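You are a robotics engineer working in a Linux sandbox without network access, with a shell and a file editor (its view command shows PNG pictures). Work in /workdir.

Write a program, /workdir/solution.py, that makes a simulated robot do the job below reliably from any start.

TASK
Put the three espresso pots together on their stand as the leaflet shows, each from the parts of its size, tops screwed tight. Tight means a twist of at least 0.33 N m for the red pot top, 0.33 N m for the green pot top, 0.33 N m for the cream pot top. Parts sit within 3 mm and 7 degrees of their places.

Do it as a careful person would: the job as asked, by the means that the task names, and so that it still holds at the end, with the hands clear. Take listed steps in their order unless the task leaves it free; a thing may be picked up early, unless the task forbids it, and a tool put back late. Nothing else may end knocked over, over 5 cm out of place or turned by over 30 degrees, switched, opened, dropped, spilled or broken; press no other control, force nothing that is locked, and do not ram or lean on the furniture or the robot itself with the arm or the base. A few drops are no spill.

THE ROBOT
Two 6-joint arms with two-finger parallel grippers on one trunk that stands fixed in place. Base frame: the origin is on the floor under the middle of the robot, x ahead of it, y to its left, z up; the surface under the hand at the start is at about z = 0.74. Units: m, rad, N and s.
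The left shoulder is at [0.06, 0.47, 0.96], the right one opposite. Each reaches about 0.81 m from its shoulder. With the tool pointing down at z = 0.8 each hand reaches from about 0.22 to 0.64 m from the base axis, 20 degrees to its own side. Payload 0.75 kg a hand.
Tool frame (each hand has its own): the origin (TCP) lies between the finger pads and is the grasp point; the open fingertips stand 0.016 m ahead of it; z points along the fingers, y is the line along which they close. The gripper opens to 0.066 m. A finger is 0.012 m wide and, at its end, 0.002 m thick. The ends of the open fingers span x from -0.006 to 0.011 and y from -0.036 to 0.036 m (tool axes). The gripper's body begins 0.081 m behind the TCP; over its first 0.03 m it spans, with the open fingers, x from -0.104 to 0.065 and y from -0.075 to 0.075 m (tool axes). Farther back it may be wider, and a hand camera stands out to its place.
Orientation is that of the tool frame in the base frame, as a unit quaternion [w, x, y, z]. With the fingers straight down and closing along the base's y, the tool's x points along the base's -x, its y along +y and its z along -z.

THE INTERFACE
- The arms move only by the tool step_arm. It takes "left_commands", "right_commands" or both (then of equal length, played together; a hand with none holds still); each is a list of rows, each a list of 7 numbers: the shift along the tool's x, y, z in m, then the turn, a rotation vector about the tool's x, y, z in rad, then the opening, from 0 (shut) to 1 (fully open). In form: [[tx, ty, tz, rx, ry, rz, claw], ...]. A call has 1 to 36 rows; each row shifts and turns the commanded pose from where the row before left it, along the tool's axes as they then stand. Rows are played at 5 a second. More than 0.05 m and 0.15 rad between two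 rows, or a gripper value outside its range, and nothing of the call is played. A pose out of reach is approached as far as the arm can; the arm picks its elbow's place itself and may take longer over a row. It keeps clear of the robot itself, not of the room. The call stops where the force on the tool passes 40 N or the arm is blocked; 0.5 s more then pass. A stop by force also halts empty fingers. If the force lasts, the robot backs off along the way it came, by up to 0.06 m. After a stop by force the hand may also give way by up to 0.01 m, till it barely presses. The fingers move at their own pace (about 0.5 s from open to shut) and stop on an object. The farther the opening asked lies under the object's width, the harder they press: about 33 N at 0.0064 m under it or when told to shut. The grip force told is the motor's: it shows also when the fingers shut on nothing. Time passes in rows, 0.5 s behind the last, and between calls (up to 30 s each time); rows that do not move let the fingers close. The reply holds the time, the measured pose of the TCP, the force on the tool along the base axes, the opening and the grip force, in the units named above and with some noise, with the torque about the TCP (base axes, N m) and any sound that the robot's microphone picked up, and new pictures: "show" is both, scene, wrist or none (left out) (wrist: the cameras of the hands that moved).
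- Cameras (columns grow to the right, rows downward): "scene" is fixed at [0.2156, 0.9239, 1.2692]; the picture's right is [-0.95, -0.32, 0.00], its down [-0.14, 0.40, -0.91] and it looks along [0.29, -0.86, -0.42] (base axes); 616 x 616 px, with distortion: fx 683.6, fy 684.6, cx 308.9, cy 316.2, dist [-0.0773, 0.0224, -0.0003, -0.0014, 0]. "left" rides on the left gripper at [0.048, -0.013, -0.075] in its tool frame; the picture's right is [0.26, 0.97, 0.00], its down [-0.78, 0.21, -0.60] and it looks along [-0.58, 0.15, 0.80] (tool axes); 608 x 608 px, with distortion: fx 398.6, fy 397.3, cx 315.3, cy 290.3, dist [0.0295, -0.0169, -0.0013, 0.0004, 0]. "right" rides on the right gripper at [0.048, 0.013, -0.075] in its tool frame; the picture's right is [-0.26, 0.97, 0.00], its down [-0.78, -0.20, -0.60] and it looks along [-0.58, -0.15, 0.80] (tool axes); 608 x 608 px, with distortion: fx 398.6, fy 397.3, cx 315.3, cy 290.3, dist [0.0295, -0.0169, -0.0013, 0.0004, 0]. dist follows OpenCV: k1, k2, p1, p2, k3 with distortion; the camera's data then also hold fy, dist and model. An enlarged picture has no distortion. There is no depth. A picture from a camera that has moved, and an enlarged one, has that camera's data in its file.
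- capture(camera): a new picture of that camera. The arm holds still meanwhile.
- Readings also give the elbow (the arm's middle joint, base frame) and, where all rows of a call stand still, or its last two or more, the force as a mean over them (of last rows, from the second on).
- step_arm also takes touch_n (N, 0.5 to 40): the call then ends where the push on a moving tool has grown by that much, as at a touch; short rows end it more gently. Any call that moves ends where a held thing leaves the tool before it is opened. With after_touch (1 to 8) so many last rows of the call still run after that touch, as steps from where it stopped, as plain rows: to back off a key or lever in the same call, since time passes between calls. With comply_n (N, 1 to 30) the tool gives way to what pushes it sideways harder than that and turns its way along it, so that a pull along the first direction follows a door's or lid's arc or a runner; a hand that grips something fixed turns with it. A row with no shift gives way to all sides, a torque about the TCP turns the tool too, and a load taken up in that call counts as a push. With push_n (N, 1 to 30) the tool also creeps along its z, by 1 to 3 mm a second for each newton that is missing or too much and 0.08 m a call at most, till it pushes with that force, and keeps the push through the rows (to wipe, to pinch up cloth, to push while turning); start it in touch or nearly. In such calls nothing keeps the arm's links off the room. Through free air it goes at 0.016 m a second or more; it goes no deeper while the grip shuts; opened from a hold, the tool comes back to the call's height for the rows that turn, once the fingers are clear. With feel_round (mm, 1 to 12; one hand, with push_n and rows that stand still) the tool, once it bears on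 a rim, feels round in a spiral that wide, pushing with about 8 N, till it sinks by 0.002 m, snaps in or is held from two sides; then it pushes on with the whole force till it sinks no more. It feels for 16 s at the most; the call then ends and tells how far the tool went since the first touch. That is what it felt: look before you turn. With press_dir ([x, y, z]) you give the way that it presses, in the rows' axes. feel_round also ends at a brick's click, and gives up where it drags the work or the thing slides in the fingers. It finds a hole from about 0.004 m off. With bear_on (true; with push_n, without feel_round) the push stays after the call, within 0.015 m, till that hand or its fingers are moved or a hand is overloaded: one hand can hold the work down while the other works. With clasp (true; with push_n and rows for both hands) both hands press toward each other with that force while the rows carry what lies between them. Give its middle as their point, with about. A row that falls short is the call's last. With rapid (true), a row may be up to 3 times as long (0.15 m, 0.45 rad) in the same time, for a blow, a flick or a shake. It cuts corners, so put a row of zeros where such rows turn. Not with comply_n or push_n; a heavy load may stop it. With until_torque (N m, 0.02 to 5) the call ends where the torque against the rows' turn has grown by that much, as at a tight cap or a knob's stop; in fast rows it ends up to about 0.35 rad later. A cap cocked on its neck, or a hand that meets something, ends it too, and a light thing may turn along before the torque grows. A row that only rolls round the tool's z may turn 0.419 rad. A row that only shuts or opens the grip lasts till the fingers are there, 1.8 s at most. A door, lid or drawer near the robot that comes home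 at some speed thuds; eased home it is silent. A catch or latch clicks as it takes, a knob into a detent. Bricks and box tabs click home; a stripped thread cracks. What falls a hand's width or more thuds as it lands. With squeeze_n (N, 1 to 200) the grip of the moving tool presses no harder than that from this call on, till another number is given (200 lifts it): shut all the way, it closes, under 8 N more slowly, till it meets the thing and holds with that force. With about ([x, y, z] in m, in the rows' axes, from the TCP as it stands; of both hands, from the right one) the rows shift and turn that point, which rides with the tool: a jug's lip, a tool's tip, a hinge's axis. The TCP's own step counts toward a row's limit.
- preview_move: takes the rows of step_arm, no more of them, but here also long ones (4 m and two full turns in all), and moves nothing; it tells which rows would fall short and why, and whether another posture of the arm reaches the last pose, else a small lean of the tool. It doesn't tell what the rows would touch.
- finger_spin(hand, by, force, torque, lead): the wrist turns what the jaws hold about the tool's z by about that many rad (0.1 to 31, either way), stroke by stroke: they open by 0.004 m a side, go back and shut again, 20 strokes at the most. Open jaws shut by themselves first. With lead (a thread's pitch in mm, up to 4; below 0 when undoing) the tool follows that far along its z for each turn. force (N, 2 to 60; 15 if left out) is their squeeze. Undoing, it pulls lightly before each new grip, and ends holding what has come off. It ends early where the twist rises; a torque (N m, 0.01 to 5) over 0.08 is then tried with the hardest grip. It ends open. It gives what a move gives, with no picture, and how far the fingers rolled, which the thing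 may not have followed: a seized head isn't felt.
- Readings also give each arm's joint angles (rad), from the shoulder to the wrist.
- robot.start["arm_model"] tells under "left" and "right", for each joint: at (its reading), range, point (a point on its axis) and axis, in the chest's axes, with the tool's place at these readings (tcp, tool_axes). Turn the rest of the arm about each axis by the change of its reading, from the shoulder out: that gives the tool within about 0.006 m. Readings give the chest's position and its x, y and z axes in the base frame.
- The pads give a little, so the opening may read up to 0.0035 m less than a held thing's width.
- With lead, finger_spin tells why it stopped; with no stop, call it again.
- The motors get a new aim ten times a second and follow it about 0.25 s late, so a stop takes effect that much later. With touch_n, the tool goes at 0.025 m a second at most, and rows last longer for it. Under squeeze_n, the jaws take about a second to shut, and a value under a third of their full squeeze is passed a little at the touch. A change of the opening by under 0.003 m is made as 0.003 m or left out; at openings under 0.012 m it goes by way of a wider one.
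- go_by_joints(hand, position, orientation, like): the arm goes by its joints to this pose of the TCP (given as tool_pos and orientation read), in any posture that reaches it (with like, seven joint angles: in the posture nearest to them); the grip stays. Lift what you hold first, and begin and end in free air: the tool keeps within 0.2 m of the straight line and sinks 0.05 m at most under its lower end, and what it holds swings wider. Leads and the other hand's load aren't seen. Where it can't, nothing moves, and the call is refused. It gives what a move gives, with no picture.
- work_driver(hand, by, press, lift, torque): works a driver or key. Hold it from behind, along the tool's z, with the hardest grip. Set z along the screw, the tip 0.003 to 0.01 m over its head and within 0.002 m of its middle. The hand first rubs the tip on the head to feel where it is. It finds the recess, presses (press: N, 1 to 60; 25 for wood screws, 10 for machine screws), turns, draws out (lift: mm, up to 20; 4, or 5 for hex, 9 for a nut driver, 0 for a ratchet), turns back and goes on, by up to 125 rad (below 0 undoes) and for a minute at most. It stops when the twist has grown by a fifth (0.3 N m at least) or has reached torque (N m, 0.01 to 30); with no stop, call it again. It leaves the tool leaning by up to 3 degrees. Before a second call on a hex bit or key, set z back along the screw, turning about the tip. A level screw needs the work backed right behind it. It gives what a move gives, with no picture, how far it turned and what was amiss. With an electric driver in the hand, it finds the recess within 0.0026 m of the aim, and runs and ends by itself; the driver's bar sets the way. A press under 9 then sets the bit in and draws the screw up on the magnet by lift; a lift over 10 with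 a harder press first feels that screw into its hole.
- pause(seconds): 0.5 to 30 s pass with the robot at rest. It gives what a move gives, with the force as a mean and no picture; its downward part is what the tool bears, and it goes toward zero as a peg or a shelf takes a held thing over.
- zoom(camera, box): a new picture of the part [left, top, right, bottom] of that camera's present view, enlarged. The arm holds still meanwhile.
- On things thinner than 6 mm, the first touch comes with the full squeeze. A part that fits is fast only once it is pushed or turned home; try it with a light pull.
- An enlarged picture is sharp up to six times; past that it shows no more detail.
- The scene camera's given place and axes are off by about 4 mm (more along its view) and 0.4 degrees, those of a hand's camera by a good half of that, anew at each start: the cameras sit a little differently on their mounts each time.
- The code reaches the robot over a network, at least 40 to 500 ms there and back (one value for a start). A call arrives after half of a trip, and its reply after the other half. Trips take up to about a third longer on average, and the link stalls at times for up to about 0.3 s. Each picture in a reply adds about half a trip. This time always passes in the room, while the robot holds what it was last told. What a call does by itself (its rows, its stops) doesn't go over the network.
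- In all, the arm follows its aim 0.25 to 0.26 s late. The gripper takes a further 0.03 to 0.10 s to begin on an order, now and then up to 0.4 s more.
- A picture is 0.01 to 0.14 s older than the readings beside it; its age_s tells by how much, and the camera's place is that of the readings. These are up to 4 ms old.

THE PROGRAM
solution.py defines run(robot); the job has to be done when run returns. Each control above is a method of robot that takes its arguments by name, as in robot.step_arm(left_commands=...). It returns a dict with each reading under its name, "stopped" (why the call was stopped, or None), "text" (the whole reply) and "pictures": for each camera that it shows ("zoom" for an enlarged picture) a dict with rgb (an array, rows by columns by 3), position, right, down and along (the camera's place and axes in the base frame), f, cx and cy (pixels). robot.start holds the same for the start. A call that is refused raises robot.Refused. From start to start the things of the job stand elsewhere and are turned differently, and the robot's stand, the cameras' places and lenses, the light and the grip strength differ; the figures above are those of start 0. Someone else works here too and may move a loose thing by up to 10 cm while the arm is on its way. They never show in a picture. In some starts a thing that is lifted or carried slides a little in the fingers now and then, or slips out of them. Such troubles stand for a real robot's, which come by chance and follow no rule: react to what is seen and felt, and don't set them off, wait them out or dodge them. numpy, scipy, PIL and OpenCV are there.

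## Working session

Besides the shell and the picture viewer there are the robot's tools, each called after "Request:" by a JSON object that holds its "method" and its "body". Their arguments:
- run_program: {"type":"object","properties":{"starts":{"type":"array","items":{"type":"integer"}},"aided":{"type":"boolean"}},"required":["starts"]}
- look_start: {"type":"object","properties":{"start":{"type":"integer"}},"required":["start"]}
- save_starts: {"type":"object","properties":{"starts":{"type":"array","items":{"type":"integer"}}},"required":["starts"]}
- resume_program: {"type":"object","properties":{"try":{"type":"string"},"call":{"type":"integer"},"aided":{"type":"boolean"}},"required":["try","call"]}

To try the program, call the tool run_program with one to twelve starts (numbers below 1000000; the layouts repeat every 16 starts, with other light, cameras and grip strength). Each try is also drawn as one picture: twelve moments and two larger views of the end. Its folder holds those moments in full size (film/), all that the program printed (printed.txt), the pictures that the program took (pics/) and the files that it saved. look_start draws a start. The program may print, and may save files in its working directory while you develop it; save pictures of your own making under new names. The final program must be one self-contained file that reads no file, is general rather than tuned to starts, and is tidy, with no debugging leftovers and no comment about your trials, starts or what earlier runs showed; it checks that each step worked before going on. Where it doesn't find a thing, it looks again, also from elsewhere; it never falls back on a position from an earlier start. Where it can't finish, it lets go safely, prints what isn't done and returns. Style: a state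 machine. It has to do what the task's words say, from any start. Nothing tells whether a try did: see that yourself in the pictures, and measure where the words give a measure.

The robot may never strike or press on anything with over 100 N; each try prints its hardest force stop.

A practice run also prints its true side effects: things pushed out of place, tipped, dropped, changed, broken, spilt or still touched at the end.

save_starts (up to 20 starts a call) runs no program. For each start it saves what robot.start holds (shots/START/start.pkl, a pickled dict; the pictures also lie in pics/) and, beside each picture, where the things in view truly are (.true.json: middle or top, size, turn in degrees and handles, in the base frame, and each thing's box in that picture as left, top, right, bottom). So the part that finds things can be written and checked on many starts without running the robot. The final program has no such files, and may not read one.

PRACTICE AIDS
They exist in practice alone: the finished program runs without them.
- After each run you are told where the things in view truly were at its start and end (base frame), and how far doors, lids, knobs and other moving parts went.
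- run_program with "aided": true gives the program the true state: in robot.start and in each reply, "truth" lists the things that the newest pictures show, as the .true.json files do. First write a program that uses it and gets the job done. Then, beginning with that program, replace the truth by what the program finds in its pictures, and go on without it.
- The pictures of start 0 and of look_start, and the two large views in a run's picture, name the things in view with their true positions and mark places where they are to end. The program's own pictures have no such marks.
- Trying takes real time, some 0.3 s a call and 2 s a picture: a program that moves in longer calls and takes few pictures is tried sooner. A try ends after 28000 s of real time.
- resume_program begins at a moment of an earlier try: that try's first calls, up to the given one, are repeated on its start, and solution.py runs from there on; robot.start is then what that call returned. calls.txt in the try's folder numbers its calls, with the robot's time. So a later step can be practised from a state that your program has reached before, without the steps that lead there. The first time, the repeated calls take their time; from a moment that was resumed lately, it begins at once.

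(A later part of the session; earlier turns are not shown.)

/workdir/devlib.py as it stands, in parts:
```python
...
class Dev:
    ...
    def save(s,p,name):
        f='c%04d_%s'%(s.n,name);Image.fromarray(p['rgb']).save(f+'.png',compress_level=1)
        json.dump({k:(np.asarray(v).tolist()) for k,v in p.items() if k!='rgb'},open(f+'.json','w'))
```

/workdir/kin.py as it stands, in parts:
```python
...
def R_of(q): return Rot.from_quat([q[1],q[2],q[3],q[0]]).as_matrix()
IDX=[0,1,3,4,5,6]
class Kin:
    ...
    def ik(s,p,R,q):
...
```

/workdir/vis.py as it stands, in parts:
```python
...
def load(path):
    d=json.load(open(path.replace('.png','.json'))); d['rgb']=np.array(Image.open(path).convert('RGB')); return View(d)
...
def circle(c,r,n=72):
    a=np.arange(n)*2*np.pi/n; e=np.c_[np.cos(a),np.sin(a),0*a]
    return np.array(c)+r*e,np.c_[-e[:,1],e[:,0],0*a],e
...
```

```bash
cd /workdir && ls runs/004_start0/pics | grep png | tr '\n' ' '; cat mont.py; python3 mont.py v/a.png 4 400 runs/004_start0/pics/0{01,02,03,04,05,06,07,08,09,10,11,12,13,14,15,16}_zoom.png; cat runs/004_start0/solution.py | tail -45
```

```text
000_left.png 000_right.png 000_scene.png 001_zoom.png 002_zoom.png 003_zoom.png 004_zoom.png 005_zoom.png 006_zoom.png 007_zoom.png 008_zoom.png 009_zoom.png 010_zoom.png 011_zoom.png 012_zoom.png 013_zoom.png 014_zoom.png 015_zoom.png 016_zoom.png 017_zoom.png 018_zoom.png 019_zoom.png 134_left.png 136_zoom.png 139_left.png 140_zoom.png 144_left.png 145_zoom.png 148_left.png 149_zoom.png 153_left.png 154_zoom.png 157_left.png 158_zoom.png 163_right.png 164_zoom.png 167_right.png 168_zoom.png 172_right.png 173_zoom.png 176_right.png 177_zoom.png 180_right.png 181_zoom.png 185_right.png 186_zoom.png 189_right.png 190_zoom.png 193_right.png 195_zoom.png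 198_right.png 199_zoom.png 202_right.png 203_zoom.png 207_right.png 208_zoom.png 211_right.png 212_zoom.png 217_zoom.png 218_left.png 220_zoom.png 221_left.png 223_zoom.png 224_left.png 225_zoom.png 229_zoom.png 230_left.png 232_zoom.png 233_left.png 235_zoom.png 236_left.png 237_zoom.png import sys
from PIL import Image, ImageDraw
def mont(files,out,cols=2,size=None):
    ims=[Image.open(f).convert('RGB') for f in files]
    if size: ims=[i.resize((size,int(size*i.size[1]/i.size[0])),Image.LANCZOS) for i in ims]
    w=max(i.size[0] for i in ims);h=max(i.size[1] for i in ims)
    rows=(len(ims)+cols-1)//cols
    m=Image.new('RGB',(w*cols,h*rows))
    d=ImageDraw.Draw(m)
    for k,i in enumerate(ims):
        m.paste(i,(w*(k%cols),h*(k//cols)))
        d.text((w*(k%cols)+3,h*(k//cols)+3),files[k].split('/')[-1],fill=(255,255,0))
    m.save(out)
if __name__=='__main__':
    mont(sys.argv[4:],sys.argv[1],int(sys.argv[2]),int(sys.argv[3]) or None)
        x=Rot.from_matrix(R).as_quat(); s.cmd[h]=[np.array(p,float),R]
        return s.call('go_by_joints',hand=h,position=[float(v) for v in p],orientation=[float(x[i]) for i in(3,0,1,2)],like=s.r[h+'_joint angles'])
    def zoom_at(s,cam,X,rad,pic=None):
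        if cam=='scene': v=View(s.robot.start['pictures']['scene'] if pic is None else pic)
        else: v=View(pic)
        u=v.project(np.array(X));h=max(51,rad*v.f[0]/((np.array(X)-v.p)@v.R[:,2]));h=min(h,300)
        u=np.clip(u,h,v.w-h)
        return s.call('zoom',camera=cam,box=[int(u[0]-h),int(u[1]-h),int(u[0]-h)+int(2*h),int(u[1]-h)+int(2*h)])
def run(robot):
    d=Dev(robot)
    T={t['name']:t for t in robot.start['truth']}
    for n,t in T.items():
        d.zoom_at('scene',t['centre'],max(t['size'])*.65); print(d.n,'scene',n)
    sc=View(robot.start['pictures']['scene'])
    tops={'cream':sc.onplane([122,500],.752)[0],'green':sc.onplane([238,486],.752)[0],'red':sc.onplane([327,540],.752)[0]}
    for n,c in tops.items():
        d.zoom_at('scene',c+[0,0,.035],.07); print(d.n,'scene',n,c)
        T[n+' top']={'centre':c+[0,0,.04],'size':[.11]}
    for h,P in (('left',[(.35,.3,.95,0),(.6,.3,.95,.3)]),('right',[(.45,-.05,.9,.3),(.4,-.45,.9,0)])):
        for x,y,z,lean in P:
            az=np.arctan2(y-SH[h][1],x-SH[h][0])
            r=d.gbj(h,[x,y,z],toolR(az,lean))
            q0=d.K[h].ik(*d.cmd[h],d.q(h))
            for k in [0,1,2,3,4,5,4,3,2,1,0,-1,-2,-3,-4,-5,-4,-3,-2,-1,0]:
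                d.move(h,*d.K[h].fk(q0+k*np.array([.004,.012,.012,.004,.008,.004])),tag='stair '+h,hold=2)
        d.move(h,[.35,np.sign(SH[h][1])*.35,1.0],toolR(0,0))
    for h in('left','right'):
        for n,t in T.items():
            c=np.array(t['centre'])
            if n=='pot stand' or (c[1]>0)!=(h=='left'): continue
            az=np.arctan2(*(c[:2]-SH[h])[::-1]);dist=np.linalg.norm(c[:2]-SH[h])
            for lean,back in((0.0 if dist<.6 else .3,.09),):
                R=toolR(az,lean); along=R@np.array([-.58,0,.8])
                p=c-back*along-R@[0,0,.0]+[0,0,.03]
                d.move(h,p+[0,0,.03],R);d.move(h,p,R)
                r=d.call('capture',camera=h);print(d.n,h,n)
                d.zoom_at(h,c,max(t['size'])*.62+.012,r['pictures'][h])
        d.move(h,[.4,np.sign(SH[h][1])*.3,1.0],toolR(0,0))
    for R in(toolR(0,0),toolR(-1.57,0)):
        d.move('left',[.4,.3,1.0],R)
        for c in(1,.5,0):
            d.claw['left']=c;d.move('left',*d.cmd['left'],hold=4)
            d.zoom_at('scene',np.array(d.r['left_tool_pos'])+[0,0,.03],.06);print(d.n,'fingers',c,d.r['left_opening'])
            d.call('capture',camera='left')
        d.zoom_at('scene',np.array(d.r['left_tool_pos'])+[0,0,.1],.15)
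```

View /workdir/v/a.png

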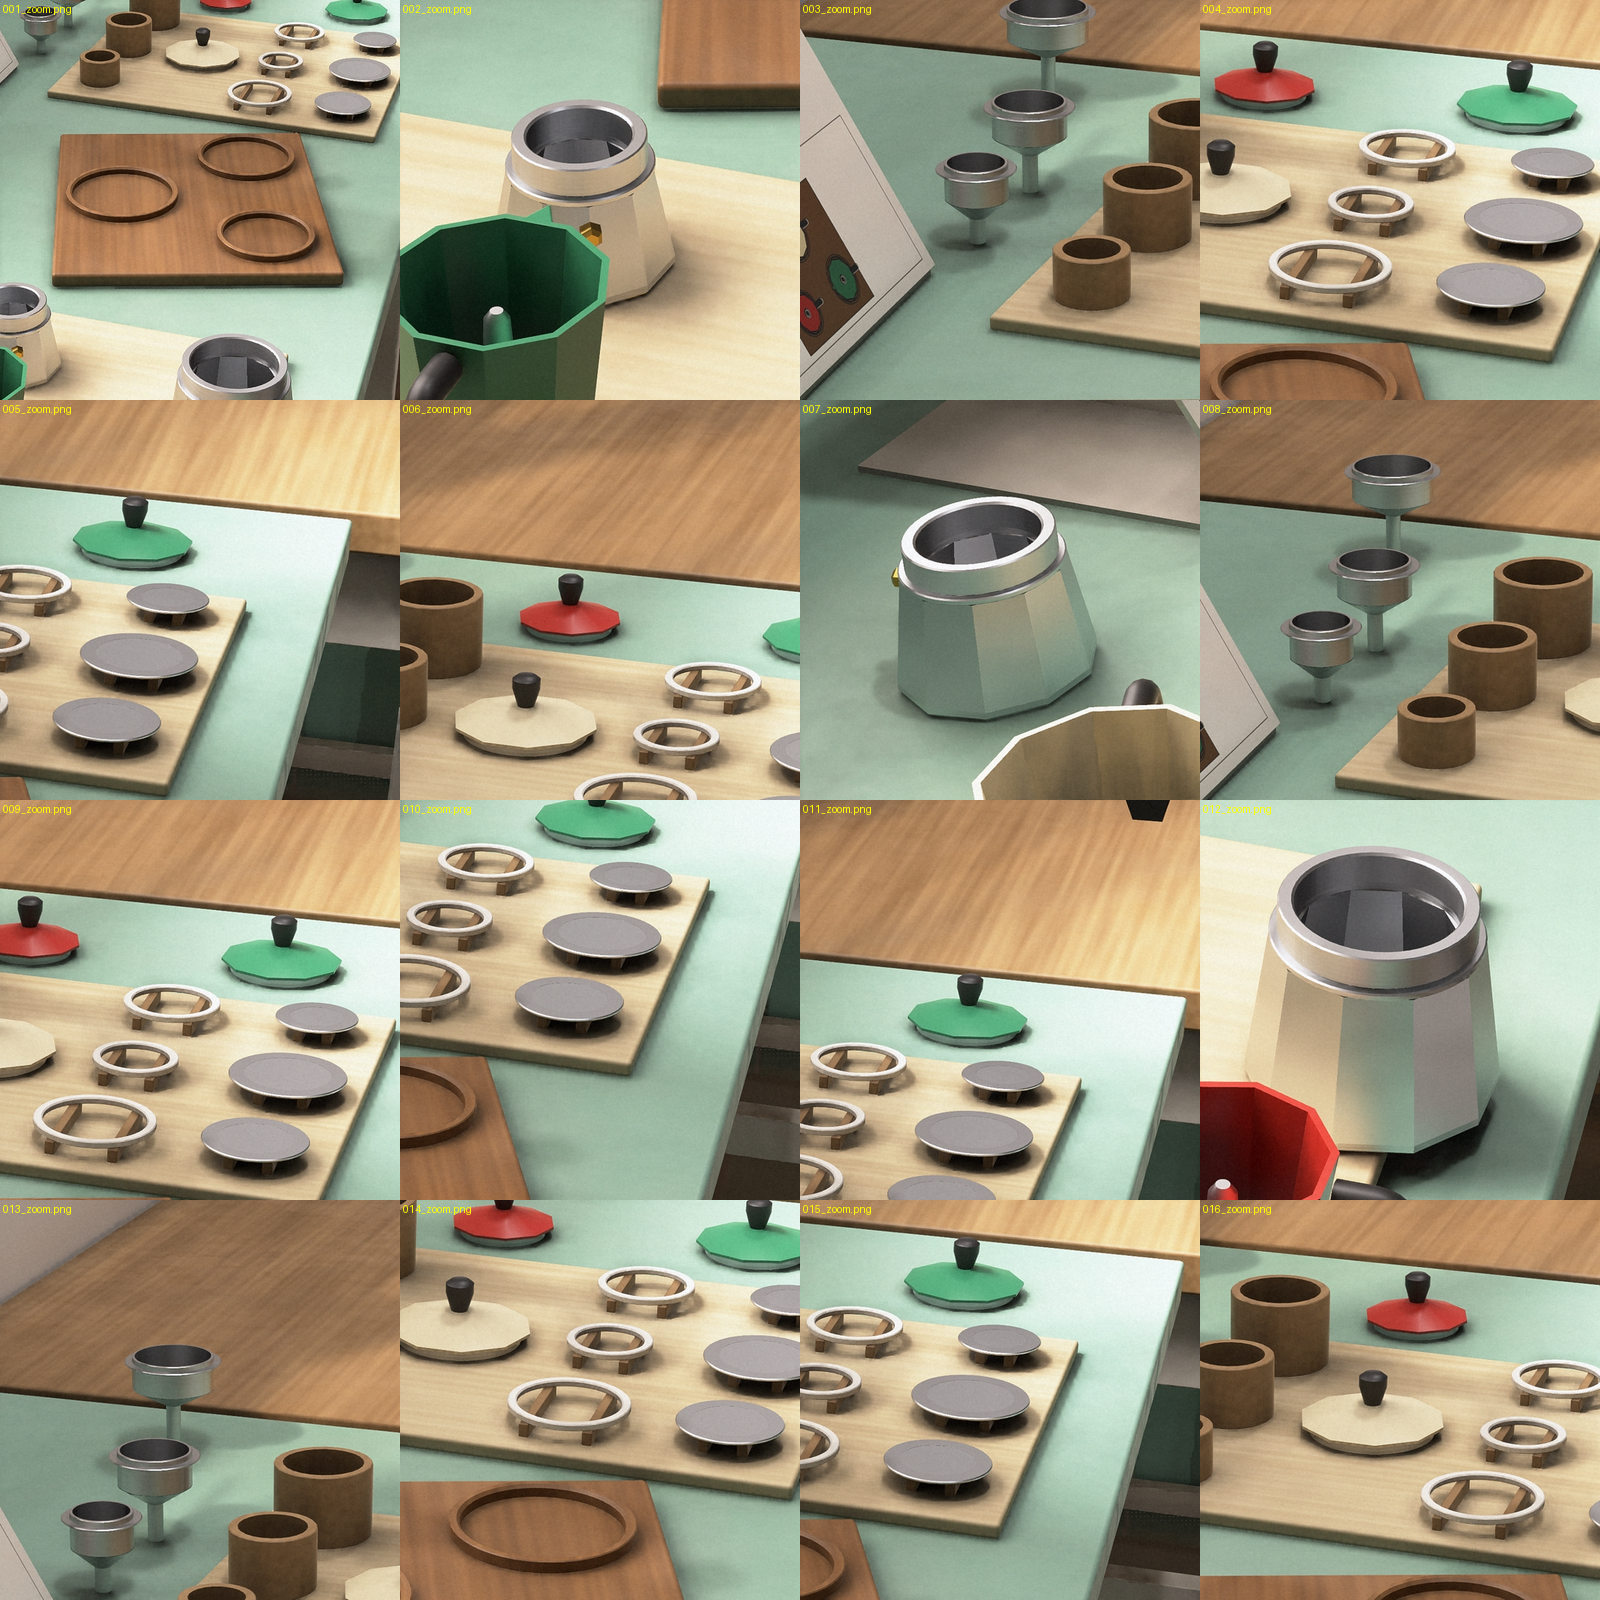

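```bash
cd /workdir && P=runs/004_start0/pics; python3 mont.py v/a.png 4 400 $P/017_zoom.png $P/018_zoom.png $P/019_zoom.png $P/134_left.png $P/148_left.png $P/153_left.png $P/163_right.png $P/167_right.png $P/217_zoom.png $P/220_zoom.png $P/223_zoom.png $P/225_zoom.png $P/229_zoom.png $P/232_zoom.png $P/235_zoom.png $P/237_zoom.png; ls runs/005_start1 | grep png;  python3 mont.py v/b.png 4 400 runs/005_start1/c00{03,05,07,09,11}*.png runs/005_start2/c00{03,07,11}*png
```

```text
c0003_left_660.png
c0005_left_530.png
c0007_left_400.png
c0009_left_260.png
c0011_left_170.png
c0013_left_659.png
c0033_right_660.png
c0035_right_530.png
c0037_right_400.png
c0039_right_260.png
c0041_right_159.png
c0043_right_658.png
film.png
```

View /workdir/v/a.png

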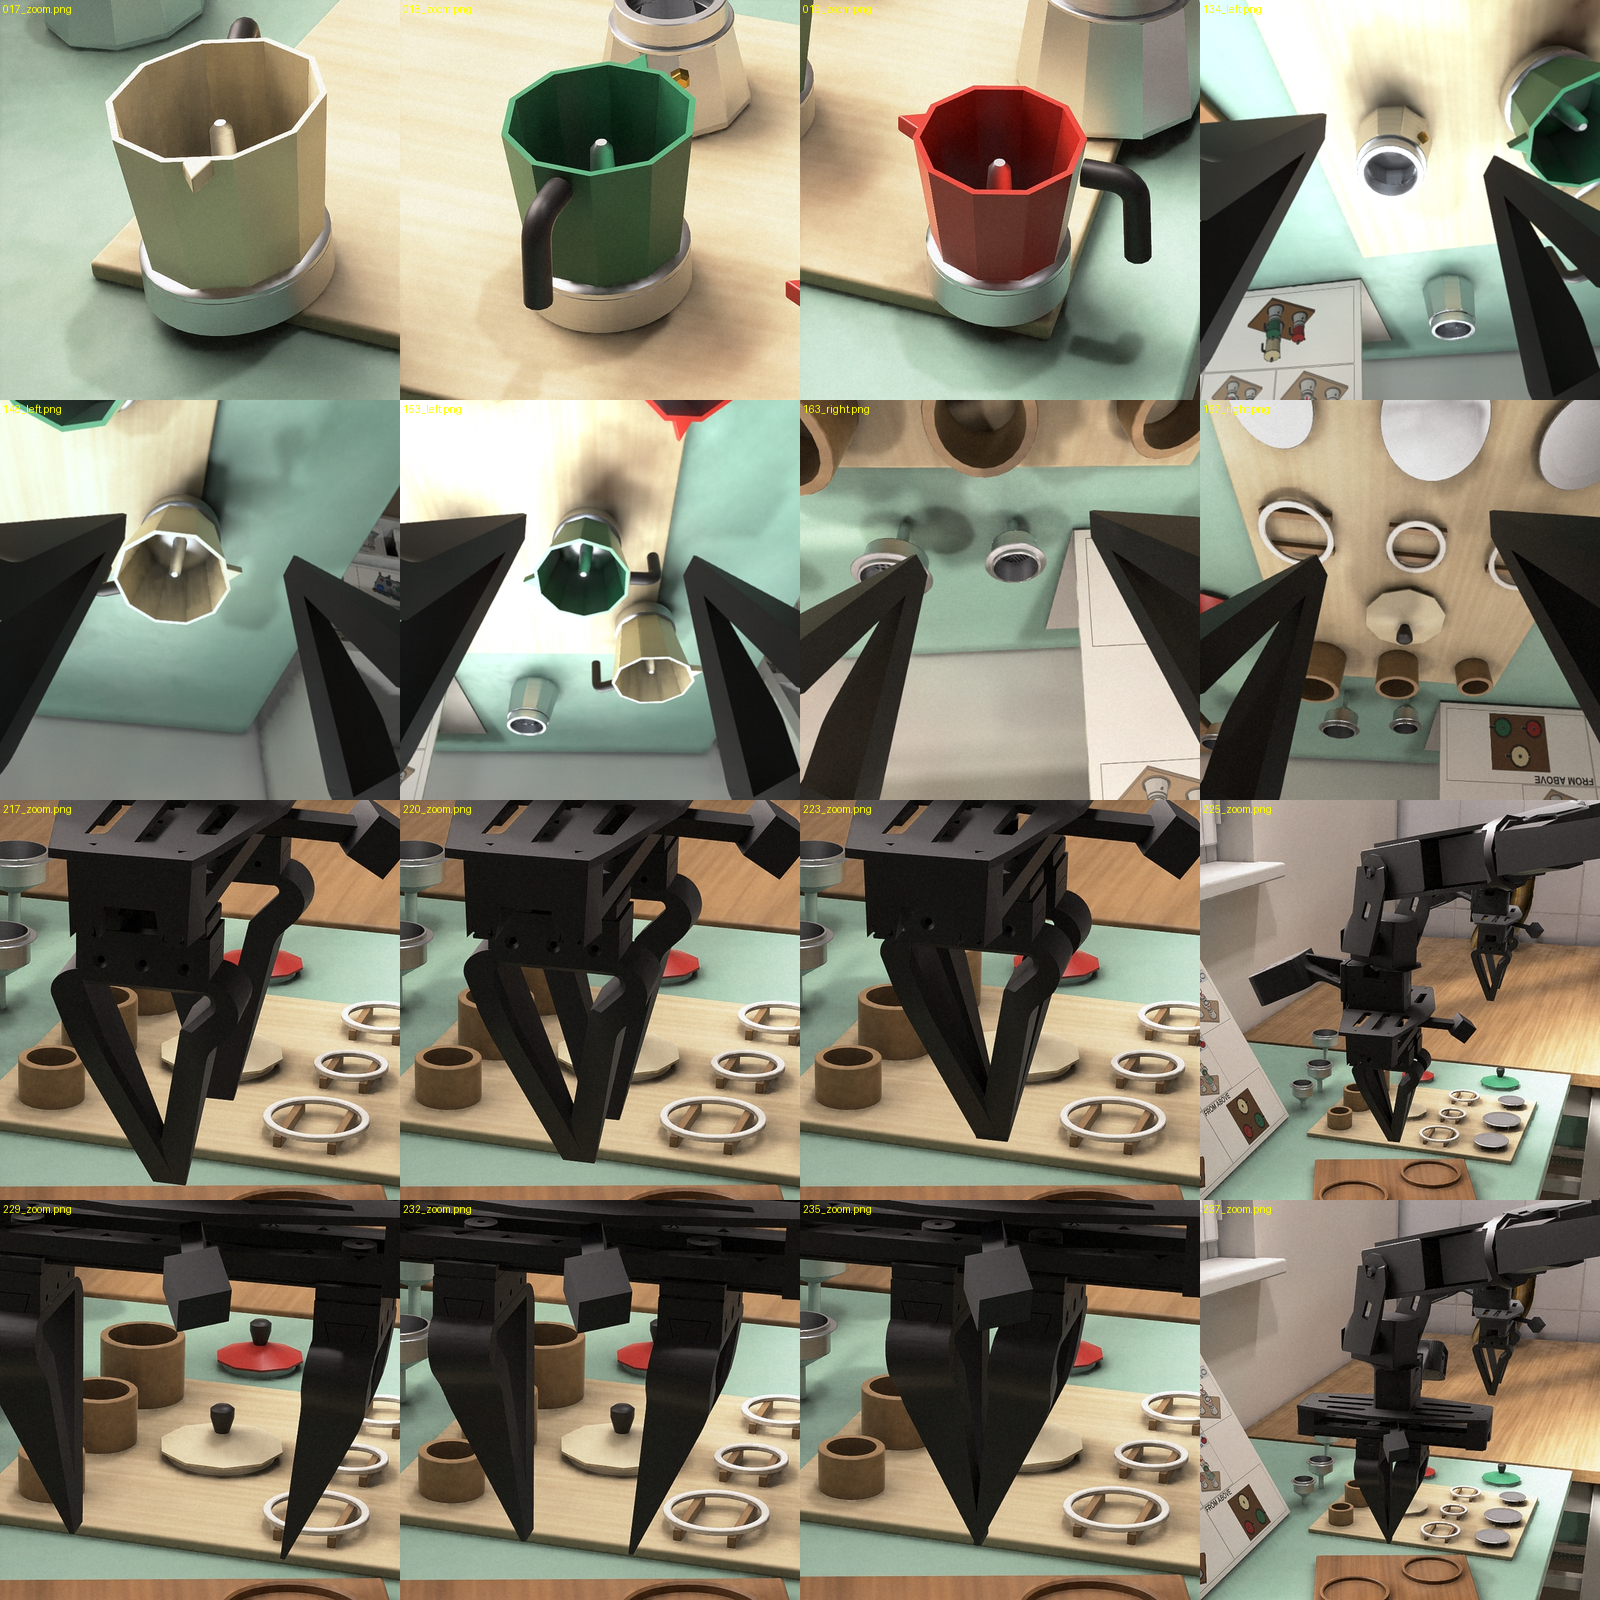

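View /workdir/v/b.png

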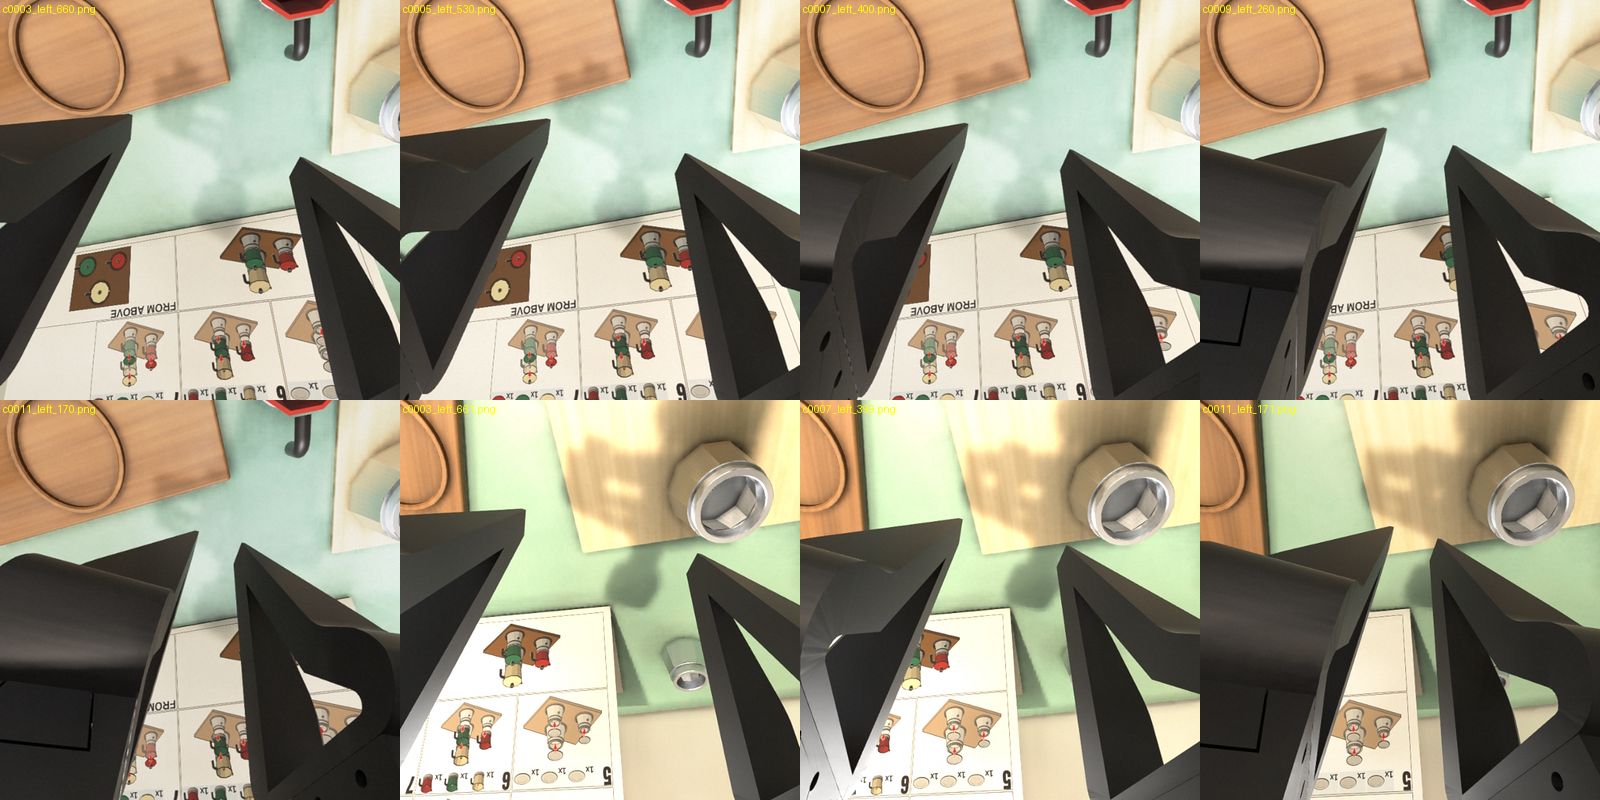

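```bash
cd /workdir && python3 -c "
import pickle,numpy as np
np.set_printoptions(precision=5,suppress=True)
for i in (0,5):
  s=pickle.load(open(f'shots/{i}/start.pkl','rb'))
  for h in ('left','right'):
    m=s['arm_model'][h]
    print(h,{k:np.array(v).tolist() for k,v in m.items()}) if i==0 else print(h,m['at'],m['tcp'])
  print(s['chest position'])
"; cat > lag0.py <<'E'
from kin import *
import json,pickle,glob
s=pickle.load(open('shots/0/start.pkl','rb'))
from scipy.optimize import least_squares
def rot(ax,a):
    c,s=np.cos(a),np.sin(a)
    return np.array([[c,-s,0],[s,c,0],[0,0,1]]) if ax=='z' else np.array([[c,0,s],[0,1,0],[-s,0,c]])
def fk(q,sg,P):
    q=q*[sg,1,1,sg,1,sg]
    R=rot('z',q[0])@rot('y',q[1]+q[2])@rot('z',q[3])@rot('y',q[4])@rot('z',q[5])
    w=np.array([P[0]*np.sin(q[1]+P[1])+P[2]*np.sin(q[1]+q[2]),0,P[0]*np.cos(q[1]+P[1])+P[2]*np.cos(q[1]+q[2])])
    return np.array([P[4],-sg*P[5],P[6]])+rot('z',q[0])@w+P[3]*R[:,2],R
D=[]
for f in glob.glob('runs/00[345]*/log.jsonl'):
    for l in open(f):
        r=json.loads(l)
        if 'left_tool_pos' in r:
            for h,sg in(('left',-1),('right',1)): D.append((np.array(r[h+'_joint angles'])[IDX],sg,np.array(r[h+'_tool_pos']),R_of(r[h+'_orientation'])))
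D=list({tuple(d[0].round(2)):d for d in D}.values())
f=lambda P:np.ravel([fk(q,sg,P)[0]-p for q,sg,p,R in D])
r=least_squares(f,[.3059,.197,.3,.2,.06,.47,.96],loss='soft_l1',f_scale=3e-4);print(len(D),r.x.tolist(),r.fun.std())
print(np.std([Rot.from_matrix(fk(q,sg,r.x)[1]@R.T).as_rotvec() for q,sg,p,R in D],0))
E
python3 lag0.py; tail -1 runs/005_start1/log.jsonl | head -c 1800
```

```text
left {'at': [1.11544, 0.73094, 0.0, 0.48939, -0.00035, 1.9354, 1.113], 'range': [[-3.05433, 3.05433], [-1.81514, 1.22173], [0.0, 0.0], [0.03491, 3.10669], [-3.05433, 3.05433], [-1.8326, 2.19911], [-3.05433, 3.05433]], 'point': [[0.06, 0.47, -0.048], [0.06, 0.47, 0.0], [0.06, 0.47, 0.0], [0.1676, 0.2503, 0.1836], [0.2502, 0.0816, 0.2523], [0.2915, -0.0027, 0.2867], [0.2909, -0.0014, 0.1819]], 'axis': [[0.0, 0.0, -1.0], [0.8981, 0.4398, 0.0], [0.0, 0.0, 0.0], [0.8981, 0.4398, 0.0], [-0.413, 0.8435, -0.3434], [0.8981, 0.4399, 0.0003], [0.0059, -0.0127, 0.9999]], 'slides': [False, False, False, False, False, False, False], 'tcp': [0.2904, -0.0002, 0.0869], 'tool_axes': [[-1.0, 0.0015, 0.0052], [0.0016, 0.9999, 0.0127], [-0.0051, 0.0127, -0.9999]]}
right {'at': [0.28746, 0.15464, 0.0, 1.6434, -0.00017, 1.35123, 0.28658], 'range': [[-3.05433, 3.05433], [-1.81514, 1.22173], [0.0, 0.0], [0.03491, 3.10669], [-3.05433, 3.05433], [-1.8326, 2.19911], [-3.05433, 3.05433]], 'point': [[0.06, -0.47, -0.0481], [0.06, -0.47, 0.0], [0.06, -0.47, 0.0], [0.1608, -0.4402, 0.2872], [0.3476, -0.3849, 0.2422], [0.441, -0.3573, 0.2196], [0.4403, -0.3576, 0.1149]], 'axis': [[0.0, 0.0, 1.0], [-0.2836, 0.9589, 0.0], [0.0, 0.0, 0.0], [-0.2836, 0.9589, 0.0], [0.9343, 0.2763, -0.2254], [-0.2836, 0.9589, -0.0002], [-0.0074, -0.0024, -1.0]], 'slides': [False, False, False, False, False, False, False], 'tcp': [0.4396,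 -0.3578, 0.0199], 'tool_axes': [[-1.0, -0.0001, 0.0066], [-0.0001, 1.0, -0.0024], [-0.0066, -0.0024, -1.0]]}
[-0.0, 0.0, 0.9601]
left [1.054, 0.28344, 0.0, 1.20253, 0.00227, 1.66906, 1.054] [0.2757, 0.0896, 0.097]
right [0.69482, 0.07522, 0.0, 1.47219, 0.00052, 1.6057, 0.69429] [0.3516, -0.2269, 0.102]
[-0.0001, 0.0002, 0.9601]
234 [0.30590238408000153, 0.1959967306501054, 0.30010744987481736, 0.19977007762067361, 0.05994715560943466, 0.47002906145112033, 0.9600232837861034] 0.000284053309890682
[0.0011 0.0012 0.0013]
{"stopped": null, "text": "time_s: 61.9\nleft_tool_pos: [0.4903, 0.2484, 0.8671]\nleft_orientation: [-0.08, 0.217, 0.973, 0.008]\nleft_force: [-1.4, 0.9, 1.0]\nleft_mean force: [-1.3, 0.64, 0.96]\nleft_wrist_torque: [0.04, 0.02, 0.0]\nleft_opening: 0.0659\nleft_grasp_force: 0.1\nleft_joint angles: [0.466, 0.663, 0.0, 1.23, 0.024, 1.408, 0.019]\nleft_elbow: [0.267, 0.3661, 1.16]\nright_tool_pos: [0.4914, -0.2491, 0.8707]\nright_orientation: [-0.077, -0.218, 0.973, -0.007]\nright_force: [-8.6, -4.8, 0.4]\nright_mean force: [0.47, -0.12, 2.97]\nright_wrist_torque: [0.16, -0.21, -0.04]\nright_opening: 0.0658\nright_grasp_force: 0.0\nright_joint angles: [0.464, 0.656, 0.0, 1.23, 0.023, 1.408, 0.019]\nright_elbow: [0.2658, -0.3669, 1.1609]\nchest position: [-0.0001, -0.0001, 0.96]\nchest axes: [[1.0, 0.0, 0.0], [0.0, 1.0, 0.0], [0.0, 0.0, 1.0]]", "time_s": 61.9, "left_tool_pos": [0.4903, 0.2484, 0.8671], "left_orientation": [-0.08, 0.217, 0.973, 0.008], "left_force": [-1.4, 0.9, 1.0], "left_mean force": [-1.3, 0.64, 0.96], "left_wrist_torque": [0.04, 0.02, 0.0], "left_opening": 0.0659, "left_grasp_force": 0.1, "left_joint angles": [0.466, 0.663, 0.0, 1.23, 0.024, 1.408, 0.019], "left_elbow": [0.267, 0.3661, 1.16], "right_tool_pos": [0.4914, -0.2491, 0.8707], "right_orientation":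 [-0.077, -0.218, 0.973, -0.007], "right_force": [-8.6, -4.8, 0.4], "right_mean force": [0.47, -0.12, 2.97], "right_wrist_torque": [0.16, -0.21, -0.04], "right_opening": 0.0658, "right_grasp_force": 0.0, "right_joint angles": [0.464, 0.656, 0.0, 1.23, 0.023, 1.408, 0.019], "right_elbow": [0.2658, -0.3669, 1.1609], "chest position": [-0.0001, -0.0001, 0.96], "chest axes": [[1.0, 0.0, 0.0], [0.0, 1.0, 0.0], [0.0, 0.0, 1.0]], "tag": "pause", "n": 60, "cmd": {"left": [[0.4923840872282269, 0.246684587778352
```

```bash
cd /workdir && cat runs/004_start0/pics/134_left.json | tr -d ' \n'; echo; cat runs/004_start0/pics/136_zoom.json| tr -d ' \n'; echo; cat runs/005_start1/c0003_left_660.json; echo; cat > m0.py <<'E'
from kin import *
import pickle
for i in range(0,16,3):
    s=pickle.load(open(f'shots/{i}/start.pkl','rb'))
    for h in('left','right'):
        K=Kin(s['arm_model'][h]);p,R=K.fk(K.at);P=s['pictures'][h]
        print(i,h,((np.array(P['position'])-p)@R*1e3).round(2),(np.array([P['right'],P['down'],P['along']])@R).ravel().round(4),P['f'],P['cx'],P['dist'][:2])
E
python3 m0.py; cat > lag1.py <<'E'
from kin import *
import json,pickle,glob
s=pickle.load(open('shots/0/start.pkl','rb'))
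K={h:Kin(s['arm_model'][h]) for h in('left','right')}
rows=[]
for f in sorted(glob.glob('runs/00[345]*/log.jsonl')):
    prev={}
    for l in open(f):
        r=json.loads(l)
        if 'left_tool_pos' not in r: continue
        for h in K:
            q=np.array(r[h+'_joint angles'])[IDX]
            if h in prev and r['n']>0 and np.abs(q-prev[h]).max()>.004:
                qc=K[h].ik(np.array(r['cmd'][h][0]),np.array(r['cmd'][h][1]),q)
                sg=np.array([-1,1,1,-1,1,-1]) if h=='left' else np.ones(6)
                rows.append((f[5:15],h,r['tag'],q*sg,(q-prev[h])*sg,(qc-q)*sg))
            prev[h]=q
pickle.dump(rows,open('lag.pkl','wb'))
for j in range(6):
  for d in(1,-1):
    X=[];Y=[];T=[]
    for f,h,tag,q,dq,lag in rows:
        if dq[j]*d>.006 and f>='004':
            a=q[1]+q[2];l3=np.sin(a)*np.cos(q[4])+np.cos(a)*np.cos(q[3])*np.sin(q[4])
            X.append([1,np.sin(q[1]+.196),np.sin(a),l3]);Y.append(lag[j]*1e3);T.append(f+h)
    X=np.array(X);Y=np.array(Y);T=np.array(T)
    ok=np.abs(Y-np.median(Y))<25;X,Y,T=X[ok],Y[ok],T[ok]
    c=np.linalg.solve(X.T@X+np.diag([0,.1,.1,.1]),X.T@Y);e=Y-X@c
    print(j,d,len(Y),c.round(1),e.std().round(1),[round(e[T==t].mean(),1).item() for t in sorted(set(T))])
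E
python3 lag1.py
```

```text
{"position":[0.4238,0.2602,0.9477],"right":[0.227,0.9739,0.0042],"down":[0.786,-0.1858,0.5898],"along":[0.5752,-0.1306,-0.8076],"f":398.6,"cx":315.3,"cy":290.3,"fy":397.3,"dist":[0.0295,-0.0169,-0.0013,0.0004,0],"model":"radial","age_s":0.019}
{"position":[0.4238,0.2602,0.9476],"right":[0.2271,0.9739,0.0042],"down":[0.786,-0.1858,0.5897],"along":[0.5751,-0.1306,-0.8076],"f":1182.7,"cx":397.9,"cy":436.2,"age_s":0.022}
{"position": [0.4698, 0.2598, 0.9903], "right": [0.188, 0.9822, 0.0045], "down": [0.7985, -0.1555, 0.5814], "along": [0.5717, -0.1058, -0.8136], "f": 398.6, "cx": 315.3, "cy": 290.3, "fy": 397.3, "dist": [0.0295, -0.0169, -0.0013, 0.0004, 0.0], "model": "radial", "age_s": 0.042}
0 left [ 47.87 -12.12 -75.41] [ 0.2552  0.9669 -0.002  -0.7761  0.2037 -0.5968 -0.5765  0.154   0.8025] 398.6 315.3 [ 0.0295 -0.0169]
0 right [ 47.09  13.52 -75.02] [-0.2566  0.9666 -0.0016 -0.7757 -0.2069 -0.5963 -0.5767 -0.1517  0.8028] 398.6 315.3 [ 0.0295 -0.0169]
3 left [ 48.14 -11.52 -75.73] [ 0.2562  0.9666  0.001  -0.7752  0.206  -0.5972 -0.5775  0.1521  0.802 ] 398.6 315.3 [ 0.0295 -0.0169]
3 right [ 47.39  13.95 -74.98] [-0.2558  0.9667  0.0009 -0.7752 -0.2046 -0.5977 -0.5777 -0.1537  0.8017] 398.6 315.3 [ 0.0295 -0.0169]
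6 left [ 47.11 -12.82 -75.62] [ 0.2562  0.9666 -0.0023 -0.7757  0.2041 -0.5972 -0.5768  0.1548  0.8021] 398.6 315.3 [ 0.0295 -0.0169]
6 right [ 47.31  11.74 -75.03] [-0.2557  0.9667 -0.0024 -0.7757 -0.2066 -0.5963 -0.577  -0.1507  0.8028] 398.6 315.3 [ 0.0295 -0.0169]
9 left [ 47.17 -12.89 -75.23] [ 0.255   0.9669  0.001  -0.7755  0.2051 -0.5971 -0.5776  0.1515  0.8021] 398.6 315.3 [ 0.0295 -0.0169]
9 right [ 46.98  11.99 -75.39] [-0.2569  0.9665  0.0005 -0.7752 -0.2058 -0.5971 -0.577  -0.1537  0.8021] 398.6 315.3 [ 0.0295 -0.0169]
12 left [ 47.66 -11.5  -75.45] [ 0.2555  0.9667 -0.0002 -0.7761  0.2051 -0.5963 -0.5766  0.1524  0.8027] 398.6 315.3 [ 0.0295 -0.0169]
12 right [ 46.65  13.75 -74.91] [-0.2567  0.9665  0.0003 -0.7761 -0.2059 -0.5962 -0.5761 -0.1532  0.8029] 398.6 315.3 [ 0.0295 -0.0169]
15 left [ 48.34 -12.77 -75.42] [ 0.2572  0.9664  0.     -0.7758  0.2066 -0.5962 -0.5761  0.1533  0.8029] 398.6 315.3 [ 0.0295 -0.0169]
15 right [ 48.65  13.12 -75.12] [-0.2548  0.967   0.0009 -0.7763 -0.204  -0.5965 -0.5767 -0.1527  0.8026] 398.6 315.3 [ 0.0295 -0.0169]Traceback (most recent call last):
  File "/workdir/lag1.py", line 13, in <module>
    if h in prev and r['n']>0 and np.abs(q-prev[h]).max()>.004:
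                     ~^^^^^
KeyError: 'n'
```

```bash
cd /workdir && sed -i "s/r\['n'\]>0/r.get('n',1)>0/" lag1.py && python3 lag1.py
```

```text
0 1 29 [ 2.8  1.6 -1.1  1.8] 3.1 [-0.3, 0.5, 0.1, 0.0, -0.2, 0.0, -1.8]
0 -1 22 [ 4.7 -4.1 -3.3  3.5] 3.5 [0.6, -0.3, -1.5, -0.3, 1.7]
1 1 55 [ 12.2  -8.9 -10.6   6.4] 3.4 [-1.0, 0.2, 1.3, 4.6, -1.2, -0.8, -1.4, 2.1]
1 -1 41 [ -0.6 -17.5 -31.6 -14. ] 5.1 [0.1, 0.2, -4.7]
2 1 76 [ 1.3  3.7 -5.8 -6.7] 6.7 [-1.1, 1.2, -6.5, -8.4, 2.2, 1.6, -4.0, 4.6]
2 -1 47 [  1.9  -0.2 -15.2   1.9] 5.5 [1.4, -0.8, 1.9, -0.1, -4.1, -6.1]
3 1 14 [-1.2  0.7 -0.3 -4.7] 2.4 [-0.4, -1.1, -0.1, 5.5, 0.3]
3 -1 11 [ 2.2 -0.2 -2.9  5.4] 1.2 [-0.1, 0.8, -1.7, -1.6]
4 1 50 [ 7.3 -4.6 -3.  -0. ] 5.7 [-0.7, 0.4, -0.5, 5.3, -7.0, 0.8, 1.0, -0.4]
4 -1 60 [-16.9   5.1  10.6  -5.9] 6.0 [-0.7, 0.2, -3.2, -3.8, 4.9, 1.7, 3.1]
5 1 22 [-6.6 -2.6  9.1 -0.3] 4.6 [-1.4, 0.7, 7.2, -3.9, 4.2, -2.4, 4.4]
5 -1 20 [ 21.8   1.  -25.7   9. ] 3.6 [-2.6, 1.9, -1.9, -3.9, 2.8, -0.0]
```

```bash
cd /workdir && python3 - <<'E'
from vis import *
ims=[]
for f in('runs/005_start1/c0003_left_660.png','runs/005_start1/c0009_left_260.png','runs/005_start1/c0033_right_660.png','runs/005_start1/c0039_right_260.png'):
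    im=np.array(Image.open(f).convert('RGB')).astype(float);im=(255*(im/255)**.6).astype(np.uint8)
    for k in range(0,608,50):
        cv2.putText(im,str(k),(k,10),0,.35,(255,0,0));cv2.putText(im,str(k),(0,k),0,.35,(255,0,0))
        for j in range(0,608,50): cv2.circle(im,(k,j),1,(255,0,255),-1)
    ims.append(im)
Image.fromarray(np.vstack([np.hstack(ims[:2]),np.hstack(ims[2:])])).save('v/a.png')
E
```

```text
(no output)
```

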